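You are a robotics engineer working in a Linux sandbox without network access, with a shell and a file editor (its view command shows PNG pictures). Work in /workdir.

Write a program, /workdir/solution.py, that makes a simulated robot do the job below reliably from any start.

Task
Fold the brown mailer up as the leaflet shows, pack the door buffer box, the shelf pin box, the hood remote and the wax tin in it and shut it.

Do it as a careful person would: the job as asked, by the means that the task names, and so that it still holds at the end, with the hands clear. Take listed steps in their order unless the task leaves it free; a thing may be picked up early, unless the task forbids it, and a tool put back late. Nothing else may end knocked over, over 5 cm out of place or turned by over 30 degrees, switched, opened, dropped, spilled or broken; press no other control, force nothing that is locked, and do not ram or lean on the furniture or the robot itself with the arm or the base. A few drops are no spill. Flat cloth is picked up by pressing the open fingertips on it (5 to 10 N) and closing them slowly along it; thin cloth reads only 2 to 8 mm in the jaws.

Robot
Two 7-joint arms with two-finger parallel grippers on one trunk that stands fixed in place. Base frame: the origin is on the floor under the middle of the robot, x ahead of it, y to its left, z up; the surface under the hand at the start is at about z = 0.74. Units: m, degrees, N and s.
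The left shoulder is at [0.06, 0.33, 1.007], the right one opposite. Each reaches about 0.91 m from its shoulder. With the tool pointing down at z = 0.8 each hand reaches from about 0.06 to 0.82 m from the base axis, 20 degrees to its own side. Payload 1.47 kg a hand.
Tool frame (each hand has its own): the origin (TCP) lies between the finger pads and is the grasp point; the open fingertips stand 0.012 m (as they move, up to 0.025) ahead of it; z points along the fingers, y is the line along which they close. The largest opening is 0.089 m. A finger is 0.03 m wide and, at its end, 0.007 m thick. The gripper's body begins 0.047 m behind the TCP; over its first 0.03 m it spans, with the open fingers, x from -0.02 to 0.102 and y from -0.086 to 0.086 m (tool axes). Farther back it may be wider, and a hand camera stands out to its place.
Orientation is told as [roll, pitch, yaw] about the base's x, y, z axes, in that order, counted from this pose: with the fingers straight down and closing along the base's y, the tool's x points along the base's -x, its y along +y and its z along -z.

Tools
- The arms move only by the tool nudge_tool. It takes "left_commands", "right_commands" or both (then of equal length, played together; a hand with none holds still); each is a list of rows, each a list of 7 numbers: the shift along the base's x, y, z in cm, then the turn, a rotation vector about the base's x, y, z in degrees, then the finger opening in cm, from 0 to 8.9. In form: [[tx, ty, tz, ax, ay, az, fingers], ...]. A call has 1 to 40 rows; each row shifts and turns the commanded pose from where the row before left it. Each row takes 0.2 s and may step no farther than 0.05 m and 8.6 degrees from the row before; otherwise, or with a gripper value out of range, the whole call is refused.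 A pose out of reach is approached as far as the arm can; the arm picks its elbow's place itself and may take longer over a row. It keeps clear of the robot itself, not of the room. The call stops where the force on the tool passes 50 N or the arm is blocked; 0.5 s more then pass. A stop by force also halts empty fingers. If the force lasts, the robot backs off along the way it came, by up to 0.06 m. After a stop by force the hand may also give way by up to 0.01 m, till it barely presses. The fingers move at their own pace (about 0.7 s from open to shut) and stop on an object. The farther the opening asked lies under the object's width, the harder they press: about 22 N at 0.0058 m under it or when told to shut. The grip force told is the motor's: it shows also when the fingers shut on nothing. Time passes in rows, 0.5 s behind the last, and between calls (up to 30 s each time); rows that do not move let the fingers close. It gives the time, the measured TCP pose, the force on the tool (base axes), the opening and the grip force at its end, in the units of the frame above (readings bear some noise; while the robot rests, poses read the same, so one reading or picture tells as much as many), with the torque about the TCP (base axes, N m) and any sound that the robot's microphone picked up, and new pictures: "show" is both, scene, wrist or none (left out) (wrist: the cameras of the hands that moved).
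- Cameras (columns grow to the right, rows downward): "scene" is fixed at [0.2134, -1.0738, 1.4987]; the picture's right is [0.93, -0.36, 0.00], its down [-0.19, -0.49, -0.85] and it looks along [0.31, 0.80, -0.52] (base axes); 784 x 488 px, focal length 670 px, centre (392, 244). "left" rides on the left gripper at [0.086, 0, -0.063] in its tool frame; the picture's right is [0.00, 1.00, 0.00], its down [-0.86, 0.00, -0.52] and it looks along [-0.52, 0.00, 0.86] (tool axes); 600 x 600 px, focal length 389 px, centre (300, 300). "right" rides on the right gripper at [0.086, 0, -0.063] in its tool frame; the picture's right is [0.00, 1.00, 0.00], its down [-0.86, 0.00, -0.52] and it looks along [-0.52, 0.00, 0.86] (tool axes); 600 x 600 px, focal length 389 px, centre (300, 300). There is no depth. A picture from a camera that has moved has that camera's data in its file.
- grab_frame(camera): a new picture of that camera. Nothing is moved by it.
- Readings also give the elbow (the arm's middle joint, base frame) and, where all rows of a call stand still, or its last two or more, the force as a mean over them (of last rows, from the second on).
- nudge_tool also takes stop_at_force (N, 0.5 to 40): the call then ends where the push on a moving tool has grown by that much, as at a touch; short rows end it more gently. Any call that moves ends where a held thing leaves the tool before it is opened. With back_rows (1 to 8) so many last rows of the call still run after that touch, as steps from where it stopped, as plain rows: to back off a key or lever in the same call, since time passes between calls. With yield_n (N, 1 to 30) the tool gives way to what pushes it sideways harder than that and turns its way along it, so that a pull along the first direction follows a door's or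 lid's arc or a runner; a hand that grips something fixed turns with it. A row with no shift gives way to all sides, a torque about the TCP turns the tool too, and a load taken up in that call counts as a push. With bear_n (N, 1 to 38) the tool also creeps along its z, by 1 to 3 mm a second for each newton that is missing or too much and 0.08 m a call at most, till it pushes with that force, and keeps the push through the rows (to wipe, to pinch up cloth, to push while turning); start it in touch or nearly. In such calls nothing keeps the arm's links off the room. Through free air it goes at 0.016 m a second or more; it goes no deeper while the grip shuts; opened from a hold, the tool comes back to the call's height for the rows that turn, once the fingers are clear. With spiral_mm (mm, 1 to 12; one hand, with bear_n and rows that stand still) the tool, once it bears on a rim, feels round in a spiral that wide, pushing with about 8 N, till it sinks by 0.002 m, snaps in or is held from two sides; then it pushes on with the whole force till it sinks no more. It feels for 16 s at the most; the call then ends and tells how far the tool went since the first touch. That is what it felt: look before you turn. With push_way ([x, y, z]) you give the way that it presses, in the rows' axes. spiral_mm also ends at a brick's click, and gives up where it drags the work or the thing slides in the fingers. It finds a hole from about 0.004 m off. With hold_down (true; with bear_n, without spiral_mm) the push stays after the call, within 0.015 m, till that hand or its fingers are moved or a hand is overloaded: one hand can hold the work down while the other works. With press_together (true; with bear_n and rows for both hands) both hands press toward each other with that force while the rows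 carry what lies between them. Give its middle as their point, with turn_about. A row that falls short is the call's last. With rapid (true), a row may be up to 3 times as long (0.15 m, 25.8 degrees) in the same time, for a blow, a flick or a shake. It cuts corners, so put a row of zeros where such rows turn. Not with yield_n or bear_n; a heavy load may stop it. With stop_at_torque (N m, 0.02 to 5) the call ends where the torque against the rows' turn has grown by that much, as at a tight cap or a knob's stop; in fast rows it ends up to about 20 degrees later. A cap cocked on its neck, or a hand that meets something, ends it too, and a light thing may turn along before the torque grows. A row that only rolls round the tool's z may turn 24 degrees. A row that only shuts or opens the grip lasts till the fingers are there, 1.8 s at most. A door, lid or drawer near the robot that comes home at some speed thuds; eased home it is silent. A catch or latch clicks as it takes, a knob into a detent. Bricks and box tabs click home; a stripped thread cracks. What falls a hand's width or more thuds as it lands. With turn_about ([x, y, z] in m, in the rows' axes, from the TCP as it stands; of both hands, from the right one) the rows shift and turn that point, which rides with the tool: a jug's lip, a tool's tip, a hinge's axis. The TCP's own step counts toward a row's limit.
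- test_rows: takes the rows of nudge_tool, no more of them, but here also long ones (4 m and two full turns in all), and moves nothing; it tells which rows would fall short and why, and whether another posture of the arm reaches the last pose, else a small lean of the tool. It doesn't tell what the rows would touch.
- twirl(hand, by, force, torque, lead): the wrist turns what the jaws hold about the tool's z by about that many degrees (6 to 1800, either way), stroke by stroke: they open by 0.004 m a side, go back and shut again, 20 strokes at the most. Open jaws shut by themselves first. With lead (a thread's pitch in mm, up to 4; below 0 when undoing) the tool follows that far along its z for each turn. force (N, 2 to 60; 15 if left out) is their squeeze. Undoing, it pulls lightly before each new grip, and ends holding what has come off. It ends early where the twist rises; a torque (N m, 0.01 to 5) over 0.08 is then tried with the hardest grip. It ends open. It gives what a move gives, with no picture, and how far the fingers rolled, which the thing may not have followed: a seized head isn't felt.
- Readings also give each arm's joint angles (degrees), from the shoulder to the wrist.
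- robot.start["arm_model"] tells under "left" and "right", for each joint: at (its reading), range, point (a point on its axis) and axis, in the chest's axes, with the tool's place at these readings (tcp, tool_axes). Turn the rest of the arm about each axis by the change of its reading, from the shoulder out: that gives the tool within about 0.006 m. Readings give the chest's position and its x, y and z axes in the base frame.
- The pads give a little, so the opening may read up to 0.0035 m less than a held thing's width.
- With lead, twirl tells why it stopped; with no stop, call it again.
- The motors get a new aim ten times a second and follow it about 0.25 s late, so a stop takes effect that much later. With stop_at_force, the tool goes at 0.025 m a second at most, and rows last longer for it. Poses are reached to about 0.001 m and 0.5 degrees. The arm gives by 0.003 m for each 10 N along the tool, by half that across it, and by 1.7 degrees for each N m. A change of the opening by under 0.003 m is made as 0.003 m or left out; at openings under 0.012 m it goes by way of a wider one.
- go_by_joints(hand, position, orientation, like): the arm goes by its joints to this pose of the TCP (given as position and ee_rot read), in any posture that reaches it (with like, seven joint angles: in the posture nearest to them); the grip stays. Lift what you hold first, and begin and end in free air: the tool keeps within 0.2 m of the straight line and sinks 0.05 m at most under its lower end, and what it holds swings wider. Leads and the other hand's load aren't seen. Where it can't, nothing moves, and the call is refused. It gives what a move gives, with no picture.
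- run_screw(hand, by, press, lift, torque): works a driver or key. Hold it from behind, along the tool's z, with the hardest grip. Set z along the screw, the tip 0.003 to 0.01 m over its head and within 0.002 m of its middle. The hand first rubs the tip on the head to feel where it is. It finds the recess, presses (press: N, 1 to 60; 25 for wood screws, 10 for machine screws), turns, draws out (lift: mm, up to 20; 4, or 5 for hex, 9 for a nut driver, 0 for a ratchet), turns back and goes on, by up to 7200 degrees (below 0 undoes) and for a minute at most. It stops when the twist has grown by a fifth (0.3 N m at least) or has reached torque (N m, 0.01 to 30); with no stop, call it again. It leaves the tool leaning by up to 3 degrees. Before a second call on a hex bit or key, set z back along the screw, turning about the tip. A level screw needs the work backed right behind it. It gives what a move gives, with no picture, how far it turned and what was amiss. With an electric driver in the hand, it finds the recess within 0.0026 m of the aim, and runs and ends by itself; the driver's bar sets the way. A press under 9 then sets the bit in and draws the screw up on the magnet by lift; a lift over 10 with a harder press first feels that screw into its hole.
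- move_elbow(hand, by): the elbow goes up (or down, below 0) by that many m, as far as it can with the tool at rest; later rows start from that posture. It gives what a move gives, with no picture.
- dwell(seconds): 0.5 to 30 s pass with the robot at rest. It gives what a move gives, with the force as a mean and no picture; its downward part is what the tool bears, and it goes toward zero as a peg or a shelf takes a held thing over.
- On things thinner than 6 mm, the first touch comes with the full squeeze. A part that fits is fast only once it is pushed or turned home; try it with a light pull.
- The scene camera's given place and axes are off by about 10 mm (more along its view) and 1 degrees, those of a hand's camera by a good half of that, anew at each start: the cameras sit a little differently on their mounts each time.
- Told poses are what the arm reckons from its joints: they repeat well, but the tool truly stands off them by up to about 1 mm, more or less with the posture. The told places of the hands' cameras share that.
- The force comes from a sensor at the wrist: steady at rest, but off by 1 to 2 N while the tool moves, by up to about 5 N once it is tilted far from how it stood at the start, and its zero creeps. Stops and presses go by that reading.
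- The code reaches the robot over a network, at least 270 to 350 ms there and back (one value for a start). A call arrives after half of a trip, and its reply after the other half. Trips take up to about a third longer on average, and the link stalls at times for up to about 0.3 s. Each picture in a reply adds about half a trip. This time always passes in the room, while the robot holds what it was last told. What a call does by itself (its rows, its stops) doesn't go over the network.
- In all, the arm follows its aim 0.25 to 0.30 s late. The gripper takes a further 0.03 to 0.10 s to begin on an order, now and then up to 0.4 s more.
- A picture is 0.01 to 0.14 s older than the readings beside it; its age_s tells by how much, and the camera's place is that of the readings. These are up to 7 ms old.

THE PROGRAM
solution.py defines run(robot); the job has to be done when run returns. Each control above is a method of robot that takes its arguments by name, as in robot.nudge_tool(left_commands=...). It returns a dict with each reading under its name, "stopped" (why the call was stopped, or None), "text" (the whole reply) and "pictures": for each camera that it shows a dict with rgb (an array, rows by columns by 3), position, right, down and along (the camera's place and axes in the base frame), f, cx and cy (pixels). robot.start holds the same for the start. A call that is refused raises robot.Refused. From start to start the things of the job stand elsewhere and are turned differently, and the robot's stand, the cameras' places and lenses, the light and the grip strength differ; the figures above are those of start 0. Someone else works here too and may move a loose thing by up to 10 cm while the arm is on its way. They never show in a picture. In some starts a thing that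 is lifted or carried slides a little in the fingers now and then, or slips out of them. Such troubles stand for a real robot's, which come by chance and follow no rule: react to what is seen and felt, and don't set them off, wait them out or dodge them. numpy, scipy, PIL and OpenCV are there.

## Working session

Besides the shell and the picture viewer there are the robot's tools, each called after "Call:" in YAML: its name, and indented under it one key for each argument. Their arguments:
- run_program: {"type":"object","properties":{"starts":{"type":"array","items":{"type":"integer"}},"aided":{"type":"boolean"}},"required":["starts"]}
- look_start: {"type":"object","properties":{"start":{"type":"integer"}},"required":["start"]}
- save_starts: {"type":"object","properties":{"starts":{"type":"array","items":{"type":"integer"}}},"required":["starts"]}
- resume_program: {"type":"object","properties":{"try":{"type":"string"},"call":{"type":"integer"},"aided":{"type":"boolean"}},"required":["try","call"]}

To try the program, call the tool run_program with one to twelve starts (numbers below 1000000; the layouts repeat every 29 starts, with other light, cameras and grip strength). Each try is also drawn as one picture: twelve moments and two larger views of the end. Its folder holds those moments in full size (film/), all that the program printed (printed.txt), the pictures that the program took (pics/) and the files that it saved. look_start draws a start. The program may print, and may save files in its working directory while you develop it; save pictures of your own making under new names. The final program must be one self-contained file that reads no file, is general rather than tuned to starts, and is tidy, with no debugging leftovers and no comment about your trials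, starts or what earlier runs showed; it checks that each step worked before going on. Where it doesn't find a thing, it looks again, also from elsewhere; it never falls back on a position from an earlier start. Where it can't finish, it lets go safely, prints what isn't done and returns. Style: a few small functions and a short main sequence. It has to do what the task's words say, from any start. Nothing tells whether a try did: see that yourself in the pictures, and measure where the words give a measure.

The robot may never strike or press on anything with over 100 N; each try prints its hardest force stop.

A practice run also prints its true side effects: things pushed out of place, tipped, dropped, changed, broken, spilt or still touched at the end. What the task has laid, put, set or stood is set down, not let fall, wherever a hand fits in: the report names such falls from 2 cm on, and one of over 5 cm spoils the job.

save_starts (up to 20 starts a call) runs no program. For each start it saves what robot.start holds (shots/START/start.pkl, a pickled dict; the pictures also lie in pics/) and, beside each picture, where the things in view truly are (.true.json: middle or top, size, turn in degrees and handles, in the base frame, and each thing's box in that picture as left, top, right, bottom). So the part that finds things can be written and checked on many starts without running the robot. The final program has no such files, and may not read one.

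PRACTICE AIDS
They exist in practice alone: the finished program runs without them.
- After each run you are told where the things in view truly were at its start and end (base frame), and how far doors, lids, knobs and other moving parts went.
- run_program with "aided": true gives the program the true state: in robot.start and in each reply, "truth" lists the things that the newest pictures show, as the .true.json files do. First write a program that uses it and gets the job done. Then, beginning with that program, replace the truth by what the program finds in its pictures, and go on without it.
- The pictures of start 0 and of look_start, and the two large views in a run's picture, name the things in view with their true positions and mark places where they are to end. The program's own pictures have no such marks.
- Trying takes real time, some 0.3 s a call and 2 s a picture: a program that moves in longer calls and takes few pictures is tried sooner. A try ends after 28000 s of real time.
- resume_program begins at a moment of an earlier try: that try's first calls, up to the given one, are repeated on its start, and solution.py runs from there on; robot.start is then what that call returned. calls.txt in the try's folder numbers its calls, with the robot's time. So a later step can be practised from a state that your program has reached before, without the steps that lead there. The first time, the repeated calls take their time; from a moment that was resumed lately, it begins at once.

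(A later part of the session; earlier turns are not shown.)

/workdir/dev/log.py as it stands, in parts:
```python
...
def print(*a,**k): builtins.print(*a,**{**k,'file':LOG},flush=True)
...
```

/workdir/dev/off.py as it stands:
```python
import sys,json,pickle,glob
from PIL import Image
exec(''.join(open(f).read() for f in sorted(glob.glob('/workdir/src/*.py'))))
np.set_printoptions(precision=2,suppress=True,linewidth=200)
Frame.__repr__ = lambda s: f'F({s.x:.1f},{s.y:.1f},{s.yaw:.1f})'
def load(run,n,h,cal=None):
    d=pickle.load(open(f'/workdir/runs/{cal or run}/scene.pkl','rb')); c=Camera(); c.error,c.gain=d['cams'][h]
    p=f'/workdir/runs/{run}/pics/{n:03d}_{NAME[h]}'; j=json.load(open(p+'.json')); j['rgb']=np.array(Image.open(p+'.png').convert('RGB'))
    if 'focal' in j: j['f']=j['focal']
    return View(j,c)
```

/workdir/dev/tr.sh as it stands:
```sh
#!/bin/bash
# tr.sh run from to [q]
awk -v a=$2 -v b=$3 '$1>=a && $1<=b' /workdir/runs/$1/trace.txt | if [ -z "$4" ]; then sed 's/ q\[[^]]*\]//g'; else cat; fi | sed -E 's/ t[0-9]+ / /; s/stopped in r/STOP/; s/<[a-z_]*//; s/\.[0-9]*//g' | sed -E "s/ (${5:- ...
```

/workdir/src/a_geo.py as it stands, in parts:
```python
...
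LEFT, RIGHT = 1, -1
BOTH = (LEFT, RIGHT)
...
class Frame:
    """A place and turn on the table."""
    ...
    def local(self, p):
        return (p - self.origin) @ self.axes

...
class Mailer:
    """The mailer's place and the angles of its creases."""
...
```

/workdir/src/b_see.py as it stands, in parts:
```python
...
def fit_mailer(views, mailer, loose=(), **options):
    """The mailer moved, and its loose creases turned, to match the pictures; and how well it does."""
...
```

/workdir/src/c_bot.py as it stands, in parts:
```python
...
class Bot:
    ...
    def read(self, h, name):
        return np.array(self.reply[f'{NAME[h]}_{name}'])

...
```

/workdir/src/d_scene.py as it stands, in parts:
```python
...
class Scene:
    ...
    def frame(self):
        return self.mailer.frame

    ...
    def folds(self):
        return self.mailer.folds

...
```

View /tmp/m.png

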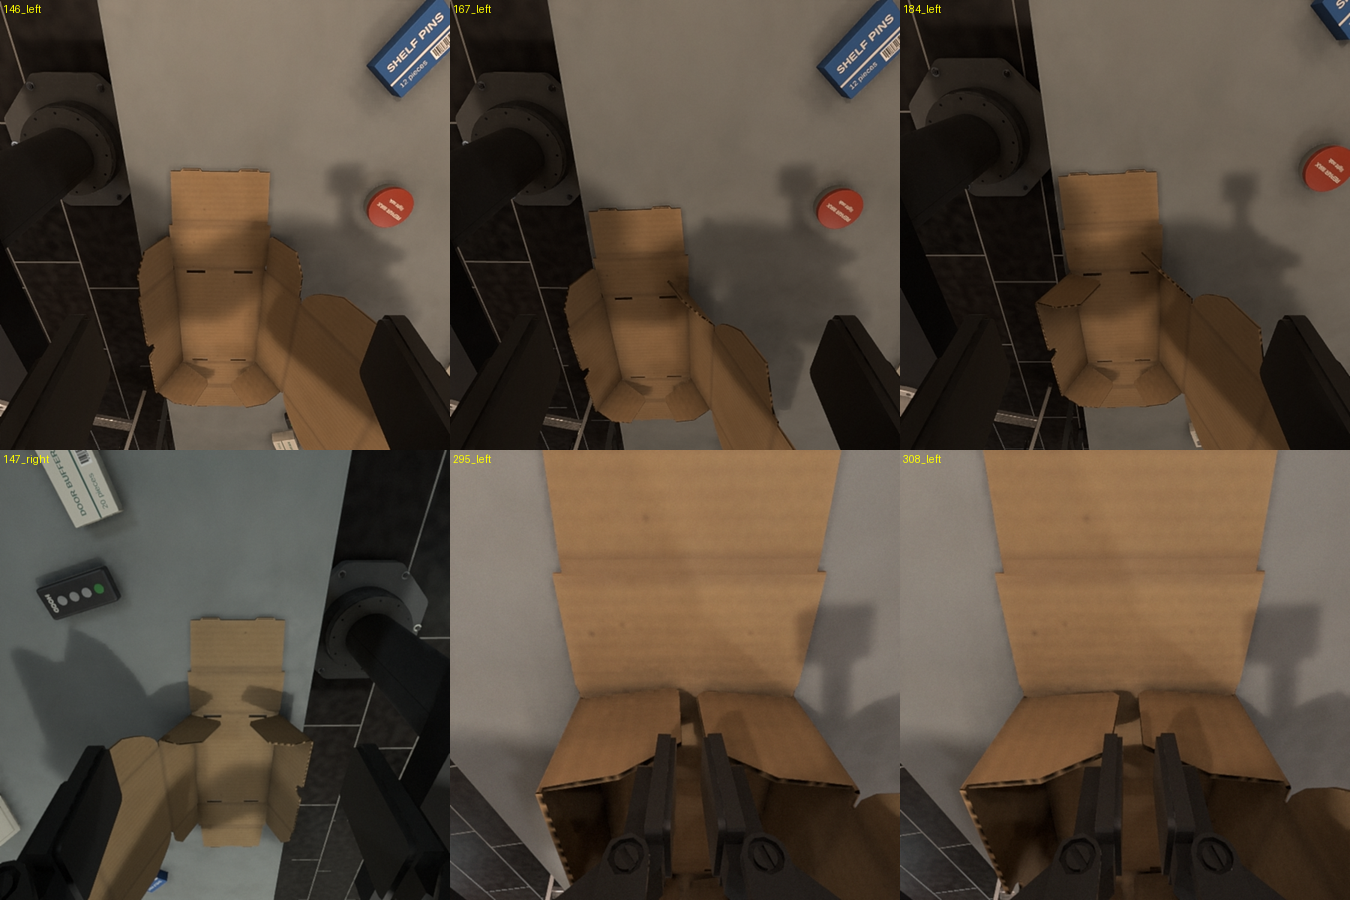

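```bash
cd /workdir; for r in runs/066_* runs/068_* runs/073_*; do l=$(grep -B1 -m1 "== [0-9]* fold_side 1" $r/log.txt | head -1 | grep -o "[fb]eL=[-0-9/]*\| [fb]=[-0-9/]*" | tr '\n' ' '); k=$(grep -A3 -m1 "== [0-9]* fold_side 1" $r/log.txt | grep -o "roll_in.*" | head -1); [ -n "$l" ] && echo $r $l $k; done; dev/tr.sh 073_start583 198 210 "" 'feR|beR|oL|toL|iL|l' | cut -c1-200; cat src/g_pack.py
```

```text
runs/066_start155 f=86/89 b=87/87 feL=88/80 beL=87/75 roll_in True
runs/066_start257 f=91/91 b=88/88 feL=87/78 beL=87/75 roll_in True
runs/066_start289 f=88/88 b=88/88 feL=88/80 beL=88/78 roll_in True
runs/066_start91 f=90/-99 b=89/88 feL=88/-99 beL=88/76 roll_in True
runs/068_start294 f=89/88 b=89/88 feL=87/75 beL=87/75 roll_in True
runs/068_start323 f=88/-99 b=88/88 feL=87/-99 beL=87/76 roll_in True
runs/068_start344 f=89/88 b=88/88 feL=87/77 beL=87/77 roll_in True
runs/068_start366 f=91/91 b=88/88 feL=87/79 beL=87/79 roll_in True
runs/068_start91 f=91/91 b=89/88 feL=87/74 beL=88/75 roll_in True
runs/073_start581 f=87/-99 b=87/87 feL=87/-99 beL=87/75 roll_in True
runs/073_start583 f=88/88 b=87/87 feL=87/72 beL=88/73 roll_in False
runs/073_start585 f=91/-99 b=88/87 feL=88/-99 beL=88/74 roll_in True
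runs/073_start586 f=89/-99 b=88/87 feL=88/-99 beL=88/76 roll_in True
runs/073_start587 f=87/87 b=87/87 feL=88/75 beL=88/77 roll_in True
runs/073_start589 f=88/87 b=86/87 feL=87/74 beL=88/76 roll_in True
runs/073_start590 f=87/89 b=87/87 feL=88/79 beL=88/75 roll_in True
198 draw_ears_together |L [1 96 57] F[-0 0 5] w34 T[0 2] -0 iR=21 beL=82 feL=83 oR=38 b=85 f=85
199 roll_in |l [1 97 57] F[-0 0 4] w33 |R [-6 -89 70] F[-4 -3 12] w0 T[0 4] -0 toR=40 iR=33 beL=83 feL=84 oR=91 b=85 f=85
200 roll_in |l [1 97 57] F[-0 0 4] w33 |R [-6 -87 65] F[1 -3 21] w0 T[0 4] -0 toR=94 iR=22 oR=90 beL=83 feL=84 b=85 f=85
201 roll_in |l [1 97 57] F[0 0 4] w33 |R [-6 -89 67] F[0 -0 4] w0 T[0 4] -0 toR=78 iR=22 oR=89 beL=83 feL=84 b=85 f=85
202 roll_in |l [0 96 57] F[-0 0 5] w33 |R [-8 -83 14] F[-0 1 -0] w34 T[0 4] -0 iR=64 oR=89 toR=96 feL=84 beL=83 f=86 b=85
203 roll_in |l [0 96 57] F[-0 -0 4] w33 |R [-6 -95 15] F[-2 1 4] w14 T[0 -2] 0 iR=104 oR=90 toR=71 feL=75 beL=74 f=86 b=85
204 grip |l [0 97 56] F[-0 -0 4] w34 |R [-7 -96 14] F[-1 -1 5] w9 T[1 -2] 0 iR=109 oR=90 toR=71 feL=75 beL=74 f=86 b=85
205 grip |l [0 97 56] F[-0 -0 4] w34 |R [-7 -97 16] F[-0 -0 -0] w44 T[0 -2] 0 iR=103 oR=90 toR=76 feL=75 beL=74 f=86 b=85
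206 roll_in |l [0 97 56] F[-0 -0 5] w33 |R [-7 -95 84] F[-0 -0 -0] w43 T[0 -2] 0 toR=77 feL=75 beL=74 iR=102 oR=90 f=87 b=85
207 roll_in |l [0 97 56] F[-0 -0 5] w33 |R [-7 -95 81] F[-0 -0 -0] w0 T[0 -2] 0 toR=77 feL=75 beL=74 iR=102 oR=90 f=87 b=85
208 roll_in |l [0 97 56] F[-0 -0 4] w33 |R [-7 -95 66] F[-1 -0 3] w0 T[0 -2] 0 toR=83 iR=97 oR=90 feL=74 beL=74 f=87 b=85
209 roll_in |l [0 97 55] F[-0 -0 3] w33 |R [-7 -94 65] F[-3 -2 45] w0 T[0 -2] 0 toR=94 iR=86 oR=90 feL=74 beL=74 f=87 b=86
210 roll_in |l [0 97 55] F[-0 0 4] w33 |R [-7 -95 108] F[-0 -0 -0] w0 T[0 -2] 0 feL=74 beL=74 toR=93 iR=86 oR=90 f=87 b=87


# ---------------------------------------------------------------- packing

# In the order of packing: where the hand has room to set a thing down, and where it is pushed to from there.
# The places leave the walls free for the lid's wings and tuck flap.
STOWAGE = {'hood remote': (vec(-5, 26, 0), vec(-5, 61, 0)), 'door buffer box': (vec(-5, -25, 0), vec(-5, -55, 0)),
           'shelf pin box': (vec(4, 5, 0), vec(34, 5, 0)), 'wax tin': (vec(-21, 5, 0), vec(-21, 5, 0))}
HINGE = vec(59, 0, 64.5)  # of the lid


def inside(u, v=0):
    """The hand's attitude with its fingertips at this place in the box: leaning clear of the lid and the walls."""
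    return leaning(180, [ramp(u, [-5, 4, 35], [0, -5, -18]), ramp(v, [-70, -45, 45, 70], [14, 0, 0, -14])])


def hold_rim(bot, frame, h):
    """Press on a side wall, one fingertip lying across it."""
    pose = frame.pose((-28, h * 106, 67), attitude(h * 90, 10, h * 90), 36)
    bot.move(h, pose.shifted(frame.axes @ (-20, h * 40, 60)), pose.shifted(15 * UP))
    bot.touch(h, pose)
    bot.shift(h, frame.axes @ (0, -h * 2, -2))
    bot.bear(h, 28)


def lid_point(lid, tuck, along, out=0):
    """A point on the tuck flap (on the lid, where `along` is below 0), `out` off the card's middle."""
    def way(angle):
        return vec(-sin(angle), 0, cos(angle))

    angle = lid + tuck * (along > 0)
    return HINGE + 115 * way(lid) + along * way(angle) + out * way(angle - 90)


def stand_lid_up(bot, scene):
    """Bend a lid that leans over the box back, far enough for it to spring upright."""
    def pose(lid):
        return against(frame, lid_point(lid, 0, -25) + (0, 55, 0), level(180), attitude(180, 30, 155))

    frame, start = scene.frame, scene.folds['lid']
    park(bot, frame, {LEFT: 180, RIGHT: -90}, 160, 0)
    hold_rim(bot, frame, RIGHT)
    clear = pose(start + 16)
    bot.move(LEFT, clear.shifted(frame.axes @ (-20, 120, 0)), clear)
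    bot.move(LEFT, pose(0), pose(-9 - 0.8 * start), clear, step=8)
    bot.shift(LEFT, frame.axes @ (-20, 120, 0))
    bot.let_up([RIGHT], 50)
    scene.check([{'lid': 1}])


def push_home(bot, frame, h, thing):
    """Push the thing along the box's floor with the fingertips, from where it was set down to its place."""
    def behind(at, gap):
        reach, width = (thing.length / 2 + 15, 20) if way[0] else (thing.width / 2 + 12, 0)
        return frame.pose(at - way * (reach + gap) + 8 * UP, inside(spot[0]), width)

    spot, place = STOWAGE[thing.name]
    way = np.sign(place - spot)
    if way.any():
        bot.move(h, behind(spot, 6).shifted(28 * UP))
        if bot.move(h, behind(spot, 6), step=10, stop_at_force=8):
            bot.move(h, behind(place, 0), behind(place, 8), step=8, stop_at_force=8)


def find_packed(bot, scene, h, name, floor):
    """Take the hand up, and see what lies in the box and where this thing is; `floor` tells where it was set down."""
    frame, aim, likely = scene.frame, bot.aim[h], None
    bot.move(h, aim.shifted(frame.axes @ (-5, 0, 45)), aim.shifted(frame.axes @ (-15, 0, 0)).at_height(190))
    if abs(frame.local(aim.at)[1]) < LANE - 30:
        bot.travel({h: [frame.pose((-38, h * 6, 150), attitude(-h * 90), OPEN)]})
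        views = [bot.view(h)]
        scene.check()
        for each, thing in scene.things.items():
            if thing.floor:
                scene.things[each] = search_thing(each, views, around(thing.frame, 60, 3), thing.floor) or thing
        thing = search_thing(name, views, around(scene.frame, 120, 3), floor or 3, 0.35)
        likely = thing if thing and scene.in_box(thing) else None
    if likely and floor:
        scene.things[name] = likely
    else:
        scene.search(name, likely)


def set_in(bot, frame, h, goal):
    """Carry what the hand holds round the lid and over the wall, and lower it to the goal; where that fails,
    stand it on the table again. Tells whether it stands in the box."""
    lifted, high = bot.aim[h].shifted(32 * UP), goal.at[2] - TABLE + 76
    beside = [lifted._replace(at=frame.world((u, h * LANE, lifted.at[2] - TABLE)), axes=axes)
              for u, axes in ((frame.local(lifted.at)[0], lifted.axes), (-10, goal.axes))]
    over = [beside[1].at_height(high), goal.shifted(frame.axes @ (-10, 0, 76)), goal.at_height(high)]
    if bot.move(h, lifted) and bot.travel({h: beside}) and bot.move(h, *over) and holds(bot, h):
        if lower(bot, h, goal) < 22:
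            return True
    if holds(bot, h):
        bot.move(h, bot.aim[h].at_height(high), over[0], beside[1])
        lower(bot, h, beside[1].shifted(-32 * UP))
    return False


def carry_in(bot, scene, name):
    """Beside the pin box's ends there is no room for fingers: they stop over its neighbours and let it slide out."""
    frame, spot, no_room = scene.frame, STOWAGE[name][0], name == 'shelf pin box'
    height = 6 if abs(spot[1]) < 10 else 3
    h, thing = pick(bot, scene, name, height)
    if reach_of(h, thing.frame.origin) > FAR:
        return put_aside(bot, scene, h, thing, work_zone(frame, frame))
    goal = frame.pose(spot + (26 if no_room else height + 3) * UP, inside(spot[0]), thing.width)
    taken = any(each.floor and np.linalg.norm(frame.local(each.frame.origin) - spot) < 35 for each in scene.things.values())
    floor = set_in(bot, frame, h, goal.opened(bot.aim[h].width)) * (20 if taken else 3)
    bot.grip(h, thing.width + 5)
    if floor == 3:
        bot.shift(h, (13 if no_room else 30) * UP)
        push_home(bot, frame, h, thing)
    find_packed(bot, scene, h, name, floor)


def put_right(bot, scene, name):
    """Slide a thing that lies at the wrong place in the box to its own."""
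    frame, thing, place = scene.frame, scene.things[name], STOWAGE[name][1]
    park(bot, frame, {RIGHT: 180}, 160, 0)
    slide(bot, RIGHT, thing, frame.world(place) - thing.frame.origin,
          [frame.axes @ inside(u, v) for u, v, _ in (frame.local(thing.frame.origin), place)])
    find_packed(bot, scene, RIGHT, name, 3)


def pack(bot, scene, name):
    until(lambda: scene.things[name].floor, partial(carry_in, bot, scene, name), f'packing the {name}', 6)
    for _ in range(3):
        astray = [each for each, thing in scene.things.items() if thing.floor == 3
                  and np.any(abs(scene.frame.local(thing.frame.origin) - STOWAGE[each][1]) > (9, 5.5, 1))]
        if astray:
            put_right(bot, scene, astray[0])


# ---------------------------------------------------------------- shutting the lid

def wing_pose(frame, s, angle, gap=0):
    angles, tilt = [0, 90, 130, 165], rot((0, 1, 0), ramp(angle, [0, 15, 90, 160], [0, -8, 0, 7]))
    axes = leaning(180, [ramp(angle, angles, [0, 0, -8, -18]), s * ramp(angle, angles, [24, 25, 22, 8])])
    behind = tilt @ level(s * angle)
    return against(frame, tilt @ (55 * UP + 40 * level(s * (angle + 90))) + (59, s * 86.5, 64.5) + gap * behind, behind, axes)


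def fold_wing(bot, scene, s):
    frame, start = scene.frame, scene.folds['wing', s]
    park(bot, frame, {s: 180, -s: -s * 90}, width=0)
    hold_rim(bot, frame, -s)
    first = wing_pose(frame, s, start, 14)
    bot.move(s, first.shifted(frame.axes @ (-60, s * 90, 30)), first.shifted(frame.axes @ (5, s * 70, 15)), first)
    bot.move(s, *[wing_pose(frame, s, a) for a in span(start, 163, 5)], step=12)
    bot.move(s, *[wing_pose(frame, s, a) for a in span(155, 70, 8)])
    bot.shift(s, frame.axes @ (-20, s * 60, 20))
    bot.let_up([-s], 50)
    scene.check(any_angle(('wing', s), 86, 130))


def fork_pose(frame, angle, width=6, up=0):
    return frame.pose(lid_point(0, angle, 26 + up) + (0, 60, 0), rot((0, 1, 0), -angle) @ attitude(-90, 4, 90), width)


def crease_tuck(bot, scene):
    """Take the tuck flap between the fingers and twist it over."""
    frame, start = scene.frame, scene.folds['tuck']
    park(bot, frame, {LEFT: -90, RIGHT: -90}, width=24)
    hold_rim(bot, frame, RIGHT)
    bot.move(LEFT, bot.aim[LEFT].at_height(290), fork_pose(frame, start, 24, 45), fork_pose(frame, start, 24))
    bot.grip(LEFT, 6)
    bot.move(LEFT, *[fork_pose(frame, a) for a in (*span(start, 105, 5), *span(100, 55, 6))])
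    bot.move(LEFT, fork_pose(frame, 55, 20), fork_pose(frame, 55, 20, 55))
    bot.move(LEFT, frame.pose((-40, 120, 275), attitude(-90), 20))
    bot.let_up([RIGHT], 50)
    scene.check(any_angle('tuck', 56))


def between(frame, front, back):
    """The left hand's two fingertips at these points."""
    apart = back - front
    return frame.pose((front + back) / 2 + (0, 45, 0), attitude(90, azimuth_of(apart[::2]), 180), np.linalg.norm(apart))


def bending_pose(frame, lid, tuck, back_off=0):
    """One finger behind the lid, the other drawing the tuck flap toward it."""
    front = lid_point(0, tuck, ramp(tuck, [80, 100], [36, 41]), ramp(tuck, [55, 90], [5, 1.5])) + back_off * UP
    return between(frame, *[HINGE + rot((0, 1, 0), -lid) @ (each - HINGE) for each in (front, vec(63, 0, front[2]))])


def leading_pose(frame, lid):
    tuck, on_tuck, on_lid = (ramp(lid, [0, 30, 60, 68, 74], each) for each in (
        [117, 117, 116, 114, 113], [41, 37, 35, 32, 28], [18, 35, 44, 46, 46]))
    return between(frame, lid_point(lid, tuck, on_tuck, 1.5), lid_point(lid, 0, -on_lid, 1.5))


def pushing_pose(frame, lid):
    back = lid_point(lid, 0, -46, 1.5)
    return between(frame, back - (68, 0, 0), back)


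def check_lid(bot, scene):
    """A lid that is nearly shut is measured from behind, where its front edge shows against the table."""
    scene.check(any_angle('lid', 90), [{'tuck': 90}, {'tuck': 60}])
    if scene.folds['lid'] > 70:
        bot.travel({RIGHT: [scene.frame.pose((50, 0, 160), attitude(0), OPEN)]})
        mailer = Mailer(scene.frame, {**scene.folds, 'lid': 85, ('wing', LEFT): 90, ('wing', RIGHT): 90})
        scene.mailer, _ = fit_mailer([bot.view(RIGHT)], mailer, ['lid'])
        park(bot, scene.frame, {RIGHT: -90}, 250)


def shut_lid(bot, scene):
    """Lead the lid down with its tuck flap drawn in, let the flap go behind the front wall and press the lid home."""
    frame, start = scene.frame, scene.folds['lid']
    park(bot, frame, {LEFT: 90, RIGHT: -90})
    hold_rim(bot, frame, RIGHT)
    bot.move(LEFT, bot.aim[LEFT].at_height(290), *[bending_pose(frame, start, 55, gap) for gap in (45, 25)])
    bot.move(LEFT, *[bending_pose(frame, start, a) for a in span(55, 117, 5)], step=10)
    bot.move(LEFT, *[leading_pose(frame, a) for a in span(start, 74, 3)], step=8, turn=4)
    bot.move(LEFT, pushing_pose(frame, 74), step=5, turn=4)
    bot.move(LEFT, *[pushing_pose(frame, a) for a in span(74, 90, 3)])
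    bot.move(LEFT, pressed(LEFT, bot.aim[LEFT], 5), step=3)
    bot.move(LEFT, bot.aim[LEFT].shifted(10 * UP), bot.aim[LEFT].shifted(70 * UP), step=10)
    bot.let_up([RIGHT], 50)
    check_lid(bot, scene)


# ---------------------------------------------------------------- the job

def the_steps(bot, scene):
    """In the leaflet's order: what is to be done, how it is seen to be done, and how it is done."""
    def bent(angle, *names):
        return lambda: all(scene.folds[name] > angle for name in names)

    def with_room(action, *side):
        return lambda: (clear_away(bot, scene, scene.frame), action(bot, scene, *side))

    yield 'bringing the blank to the edge', lambda: scene.folds['front'] or in_place(scene), partial(drag, bot, scene), 9
    yield 'folding the front wall', bent(55, 'front'), with_room(fold_front), 3
    yield 'lifting the lid', bent(22, 'back'), with_room(lift_back), 4
    yield 'folding the back wall', bent(55, 'back'), with_room(fold_back), 3
    for s in (RIGHT, LEFT):
        yield f'folding the {NAME[s]} ears', bent(62, ('back ear', s), ('front ear', s)), with_room(fold_ears, s), 3
    for s in (RIGHT, LEFT):
        yield f'rolling the {NAME[s]} wall in', lambda s=s: flap_angle(scene, s) > 250, with_room(fold_side, s), 4
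    yield 'standing the lid upright', lambda: scene.folds['lid'] < 4, partial(stand_lid_up, bot, scene), 3
    for name in STOWAGE:
        yield f'packing the {name}', lambda name=name: scene.things[name].floor, partial(pack, bot, scene, name), 2
    for s in (RIGHT, LEFT):
        yield f'folding the {NAME[s]} wing', bent(66, ('wing', s)), partial(fold_wing, bot, scene, s), 3
    yield 'creasing the tuck flap', bent(40, 'tuck'), partial(crease_tuck, bot, scene), 3
    yield 'shutting the lid', bent(85, 'lid'), partial(shut_lid, bot, scene), 3


def let_go(bot):
    """Set down whatever a hand holds, and take both hands up."""
    for h in BOTH:
        if bot.aim[h].width and holds(bot, h):
            lower(bot, h, bot.aim[h].at_height(28))
            bot.grip(h, bot.pose(h).width + 8)
    bot.let_up(BOTH, 80)


def run(robot):
    bot, steps = Bot(robot), [('the whole job',)]
    try:
        steps = list(the_steps(bot, Scene(bot)))
        while steps:
            what, done, action, tries = steps[0]
            until(done, action, what, tries)
            steps.pop(0)
        print('The mailer is folded, packed and shut.')
    except (Failed, robot.Refused) as trouble:
        print(f'Stopped: {trouble}. Not done:', ', '.join(step[0] for step in steps))
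        let_go(bot)
```

```bash
cd /workdir; cat > /tmp/t.py <<'E'
exec(open('/workdir/dev/off.py').read())
import time
tr=[(91,88),(92,86),(84,90),(92,87),(69,91),(86,91),(88,91),(69,92),(92,92),(69,92)]
for n,t in zip((295,301,308,315,321,327,334,340,347,353),tr):
    v=load('075_start588',n,LEFT,'073_start588'); t0=time.time()
    m=Mailer(Frame(532,25,-12),{'front':88,'back':88,'lid':0,**{(e,s):82 for e in('front ear','back ear') for s in BOTH},('outer',-1):40,('inner',-1):21})
    r,seen=fit_mailer([v],m,['front','back'],reaches=(30,20,12,7,4))
    print(n,t,'%.1f %.1f'%(r.folds['front'],r.folds['back']),m.frame.local(r.frame.origin)[:2],r.frame.yaw.round(1),round(seen,2),round(time.time()-t0,1))
E
python3 /tmp/t.py
```

```text
295 (91, 88) 90.6 86.9 [ 0.99 -1.47] -11.8 0.83 0.0
301 (92, 86) 91.9 85.4 [ 0.89 -1.6 ] -11.8 0.84 0.0
308 (84, 90) 84.5 88.2 [-0.35 -1.25] -12.2 0.82 0.0
315 (92, 87) 91.6 85.5 [-0.37 -1.34] -11.6 0.84 0.0
321 (69, 91) 80.1 89.9 [-2.88  0.19] -12.4 0.74 0.0
327 (86, 91) 86.0 89.7 [-1.32 -1.6 ] -11.8 0.93 0.0
334 (88, 91) 87.6 89.5 [-2.69 -1.37] -11.3 0.93 0.0
340 (69, 92) 83.9 90.9 [-5.43  0.38] -11.6 0.74 0.0
347 (92, 92) 91.8 90.4 [-3.76 -1.56] -11.1 0.95 0.0
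353 (69, 92) 74.6 90.7 [-5.83 -0.49] -11.3 0.79 0.0
```

```bash
cd /workdir; cat src/e_things.py; cat dev/ed.py
```

```text
# ---------------------------------------------------------------- handling the things

LANE = 280  # this far beside the mailer's middle a hand can turn without meeting the standing lid


def reach_of(h, point):
    return np.linalg.norm((point - shoulder(h))[..., :2], axis=-1)


def side_of(scene, thing):
    return LEFT if thing.frame.y > scene.frame.world(MIDDLE)[1] else RIGHT


def grasp_of(h, thing, height=4):
    """The pose that takes the thing: across its width, or leaning back from it where it lies far off."""
    at = thing.frame.origin
    away, lean = azimuth_of(at - shoulder(h)), ramp(reach_of(h, at), [FAR, 700, 820, 860], [0, 10, 26, 34])
    if thing.round:
        camera, width = away if lean else h * 90, thing.width
    elif lean:
        quarters = round((away - thing.frame.yaw) / 90)
        camera, width = thing.frame.yaw + 90 * quarters, (thing.width, thing.length)[quarters % 2]
        lean /= np.sqrt(cos(camera - away))
    else:
        camera, width = -h * (-135 + (-h * thing.frame.yaw + 135) % 180), thing.width
    return BASE.pose(vec(*at[:2], thing.floor + height + 13 * sin(lean)), attitude(camera, lean, camera + 180), width)


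def lane(scene, h, pose, height):
    """The pose moved out beside the mailer, where the hand passes the standing lid."""
    u, v, _ = scene.frame.local(pose.at)
    if scene.folds['back'] > 45:
        v = h * max(h * v, LANE)
    return pose._replace(at=scene.frame.world((u, v, height)))


def crowded(scene, thing):
    """Whether the thing lies too near the box or its lid for the hand to take it."""
    u, v, _ = scene.frame.local(thing.frame.origin)
    return scene.folds['back'] > 45 and (np.hypot(u - 59, max(abs(v) - 141, 0)) < 108 or abs(u) < 90 and abs(v) < 185)


def hover_over(bot, scene, h, name):
    """Go over the thing and look at it, till it is seen where it was expected. Tells whether it was."""
    for height in (140, 70, 70, 70):
        before = scene.things[name]
        if crowded(scene, before):
            break
        hover = grasp_of(h, before).opened(OPEN).shifted(height * UP)
        bot.travel({h: [lane(scene, h, hover, 170), hover] if height > 70 else [hover]})
        thing = search_thing(name, [bot.view(h)], around(before.frame, 180, 3))
        if thing is None:
            break
        scene.things[name] = thing
        if height == 70 and np.linalg.norm(thing.frame.origin - before.frame.origin) < 15:
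            return True
    return False


def leave(bot, scene, h):
    """Take the empty hand up from a thing on the table and back beside the mailer."""
    risen = bot.aim[h].at_height(170)
    bot.travel({h: [risen, lane(scene, h, risen, 170)]})


def slide(bot, h, thing, by, attitudes):
    """Slide the thing under a fingertip that bears lightly on its top, from one attitude to another."""
    middle = BASE.local(thing.frame.origin) + (thing.floor + KINDS[thing.name].height + 4) * UP
    top, end = BASE.pose(middle, attitudes[0]), BASE.pose(middle + by, attitudes[1])
    bot.move(h, top.at_height(bot.aim[h].at[2] - TABLE), top.shifted(70 * UP))
    if bot.move(h, top.shifted(8 * UP), stop_at_force=3):
        height = bot.touch(h, top)
        bot.move(h, *4 * [bot.aim[h]], end.shifted(height * UP), step=6, turn=3, bear_n=4, push_way=[0, 0, -1])
    bot.let_up([h], 110)


def pull_out(bot, scene, h, thing):
    """Draw a thing away from the box, the hand leaning clear of the wall and the wing."""
    frame = scene.frame
    u, v, _ = frame.local(thing.frame.origin)
    park(bot, frame, {h: h * 90}, 190, 0)
    slide(bot, h, thing, frame.axes @ (0, h * (LANE - 15) - v, 0),
          2 * [frame.axes @ attitude(h * 90, 25, h * (105 if u < 59 else 70))])


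def pick(bot, scene, name, height=4):
    """Close a hand on the thing. Gives that hand and the thing as it lay."""
    for _ in range(6):
        h = side_of(scene, scene.things[name])
        if crowded(scene, scene.things[name]):
            pull_out(bot, scene, h, scene.things[name])
        elif hover_over(bot, scene, h, name):
            grasp = grasp_of(h, scene.things[name], height)
            wide = grasp.opened(min(grasp.width + 24, OPEN))
            bot.travel({h: [wide.shifted(28 * UP)]})
            if bot.move(h, wide, step=5, stop_at_force=8) and abs(bot.grip(h, grasp.width - 7) - grasp.width + 1) < 3.5:
                return h, scene.things[name]
            bot.grip(h, wide.width)
        leave(bot, scene, h)
        scene.search(name)
    raise Failed(f'the {name} could not be taken')


def holds(bot, h):
    return bot.pose(h).width > bot.aim[h].width + 2


def lower(bot, h, pose):
    """Lower what the hand holds till it stands. Tells how high above the pose that was."""
    bot.move(h, pose.shifted(-5 * UP), step=4, stop_at_force=3)
    return bot.pose(h).at[2] - pose.at[2]


def room_for(thing, blocked):
    """For each cell of DESK, how far the thing would lie from the blocked cells if it were there."""
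    stamp = around(BASE, 48, DESK.step).footprint(Thing(thing.name, Frame(0, 0, thing.frame.yaw)))
    return distance_from(cv2.dilate(np.uint8(blocked), stamp))


def free_spot(scene, h, thing, zone):
    """The nearest place on the hand's side where the thing is out of the way and easy to take."""
    others = sum(DESK.footprint(other) for other in scene.things.values() if other.name != thing.name)
    room = np.min([room_for(thing, zone) - 8, room_for(thing, ~scene.table), room_for(thing, others) - 12,
                   FAR - 10 - reach_of(h, DESK.points), h * scene.goal.local(DESK.points)[..., 1]], 0)
    cost = np.linalg.norm(DESK.points - thing.frame.origin, axis=2) - 30 * np.minimum(room, 22)
    if room.max() <= 0:
        raise Failed(f'there is no room for the {thing.name}')
    return DESK.points[np.unravel_index(cost.argmin(), cost.shape)]


def put_aside(bot, scene, h, thing, zone):
    """Carry the thing that the hand has closed on to a free spot."""
    name, spot = thing.name, free_spot(scene, h, thing, zone)
    goal = bot.aim[h].shifted(spot - thing.frame.origin)
    if bot.move(h, bot.aim[h].shifted(24 * UP), goal.shifted(24 * UP), goal.shifted(8 * UP), step=25) and holds(bot, h):
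        lower(bot, h, goal)
    bot.grip(h, min(goal.width + 27, OPEN))
    bot.shift(h, 40 * UP)
    scene.things[name] = Thing(name, Frame(*(spot + bot.aim[h].at - goal.at)[:2], thing.frame.yaw))
    found = hover_over(bot, scene, h, name)
    leave(bot, scene, h)
    if not found:
        scene.search(name)


def in_the_way(scene, zone):
    """The names of the things that lie in the zone or too far off."""
    return [name for name, thing in scene.things.items() if not thing.floor and (
        distance_from(zone)[DESK.footprint(thing) > 0].min() < 10
        or reach_of(side_of(scene, thing), thing.frame.origin) > FAR)]


def clear_away(bot, scene, goal):
    zone = work_zone(scene.frame, goal)
    until(lambda: not in_the_way(scene, zone),
          lambda: put_aside(bot, scene, *pick(bot, scene, in_the_way(scene, zone)[0]), zone), 'making room', 10)


# ---------------------------------------------------------------- bringing the blank to the table's edge

CREEP = 1.2  # fingertips that drag the card go this much farther than it does


def work_place(scene):
    """Where the blank is folded: square to the table, its front wall over the edge and its lid in reach."""
    edge = scene.edge
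    u = np.clip(510 - edge.x, 52, 95)
    right_end = edge.local(DESK.points[scene.table])[:, 1].min()
    v = np.clip(edge.local(scene.frame.origin)[1], max(right_end + LANE + 65, -60), 50)
    return Frame(*edge.world((u, min(v, ramp(edge.x + u, [490, 510, 540], [50, 0, -100])), 0))[:2], edge.yaw)


def stroke(frame, goal, share=1.0):
    """Where the blank is after this share of one stroke toward the goal."""
    yaw = frame.yaw + share * np.clip(wrap(goal.yaw - frame.yaw), -50, 50)
    middle = (1 - share) * frame.world(MIDDLE) + share * goal.world(MIDDLE)
    return Frame(*(middle - rot(UP, yaw) @ MIDDLE)[:2], yaw)


def work_zone(frame, goal):
    """The cells of DESK that the blank sweeps on its way, and those that the hands need round it."""
    u, v, _ = np.moveaxis(goal.local(DESK.points), 2, 0)
    zone = (abs(u) < 35) & (abs(v) < 320) | (abs(u - 255) < 60) & (abs(v + 130) < 40)
    zone |= np.hypot(u - 59, np.maximum(abs(v) - 141, 0)) < 85
    for _ in range(4):
        for share in np.linspace(0, 1, 20):
            zone |= DESK.footprint(Mailer(stroke(frame, goal, share))) > 0
        frame = stroke(frame, goal)
    return zone


def in_place(scene):
    u, v, _ = scene.goal.local(scene.frame.origin)
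    return -8 < u < 6 and abs(v) < 10 and abs(wrap(scene.frame.yaw - scene.goal.yaw)) < 2.5


def drag_points(scene):
    """For each hand the middle of a small flap that stays on the table, in reach and well to its side."""
    frames = [stroke(scene.frame, scene.goal, share) for share in (0, CREEP / 2, CREEP)]
    spots = [vec(u, s * v, 0) for u, v in ((-90, 120), (0, 130), (0, 198), (90, 120), (185, 112)) for s in BOTH]

    def margin(pair):
        left, right = (np.array([frame.world(spot) for frame in frames]) for spot in pair)
        return min(*(left - right)[:, 1] / 2 - 80, *scene.edge.local(np.r_[left, right])[:, 0],
                   *730 - reach_of(LEFT, left), *730 - reach_of(RIGHT, right))

    return dict(zip(BOTH, max(permutations(spots, 2), key=margin)))


def drag(bot, scene):
    """Slide the blank under two fingertips by one stroke."""
    clear_away(bot, scene, scene.goal)
    points = drag_points(scene)

    def pose(h, share, z=0):
        point = stroke(scene.frame, scene.goal, share).world(points[h])
        return BASE.pose(BASE.local(point) + (z + 7) * UP, attitude(h * 90, 15, h * 100))

    bot.travel({h: [pose(h, 0).at_height(bot.aim[h].at[2] - TABLE), pose(h, 0, 20)] for h in BOTH})
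    heights = {h: bot.touch(h, pose(h, 0)) for h in BOTH}
    count = int(max(np.linalg.norm(pose(h, CREEP).at - pose(h, 0).at) for h in BOTH) / 7) + 2
    shares = [0, 0, 0, 0, *np.linspace(0, CREEP, min(count, 35))]
    bot.move_both({h: [pose(h, k, heights[h]) for k in shares] for h in BOTH}, bear_n=9)
    bot.let_up(BOTH, 60)
    scene.mailer = Mailer(stroke(scene.frame, scene.goal))
    scene.check()
def sub(f,a,b,n=1):
    s=open(f).read(); assert s.count(a)>=1,(f,a); open(f,'w').write(s.replace(a,b) if n==0 else s.replace(a,b,n))
def between(f,a,b,new):
    s=open(f).read(); i=s.index(a); j=s.index(b,i) if b else len(s); open(f,'w').write(s[:i]+new+s[j:])
```

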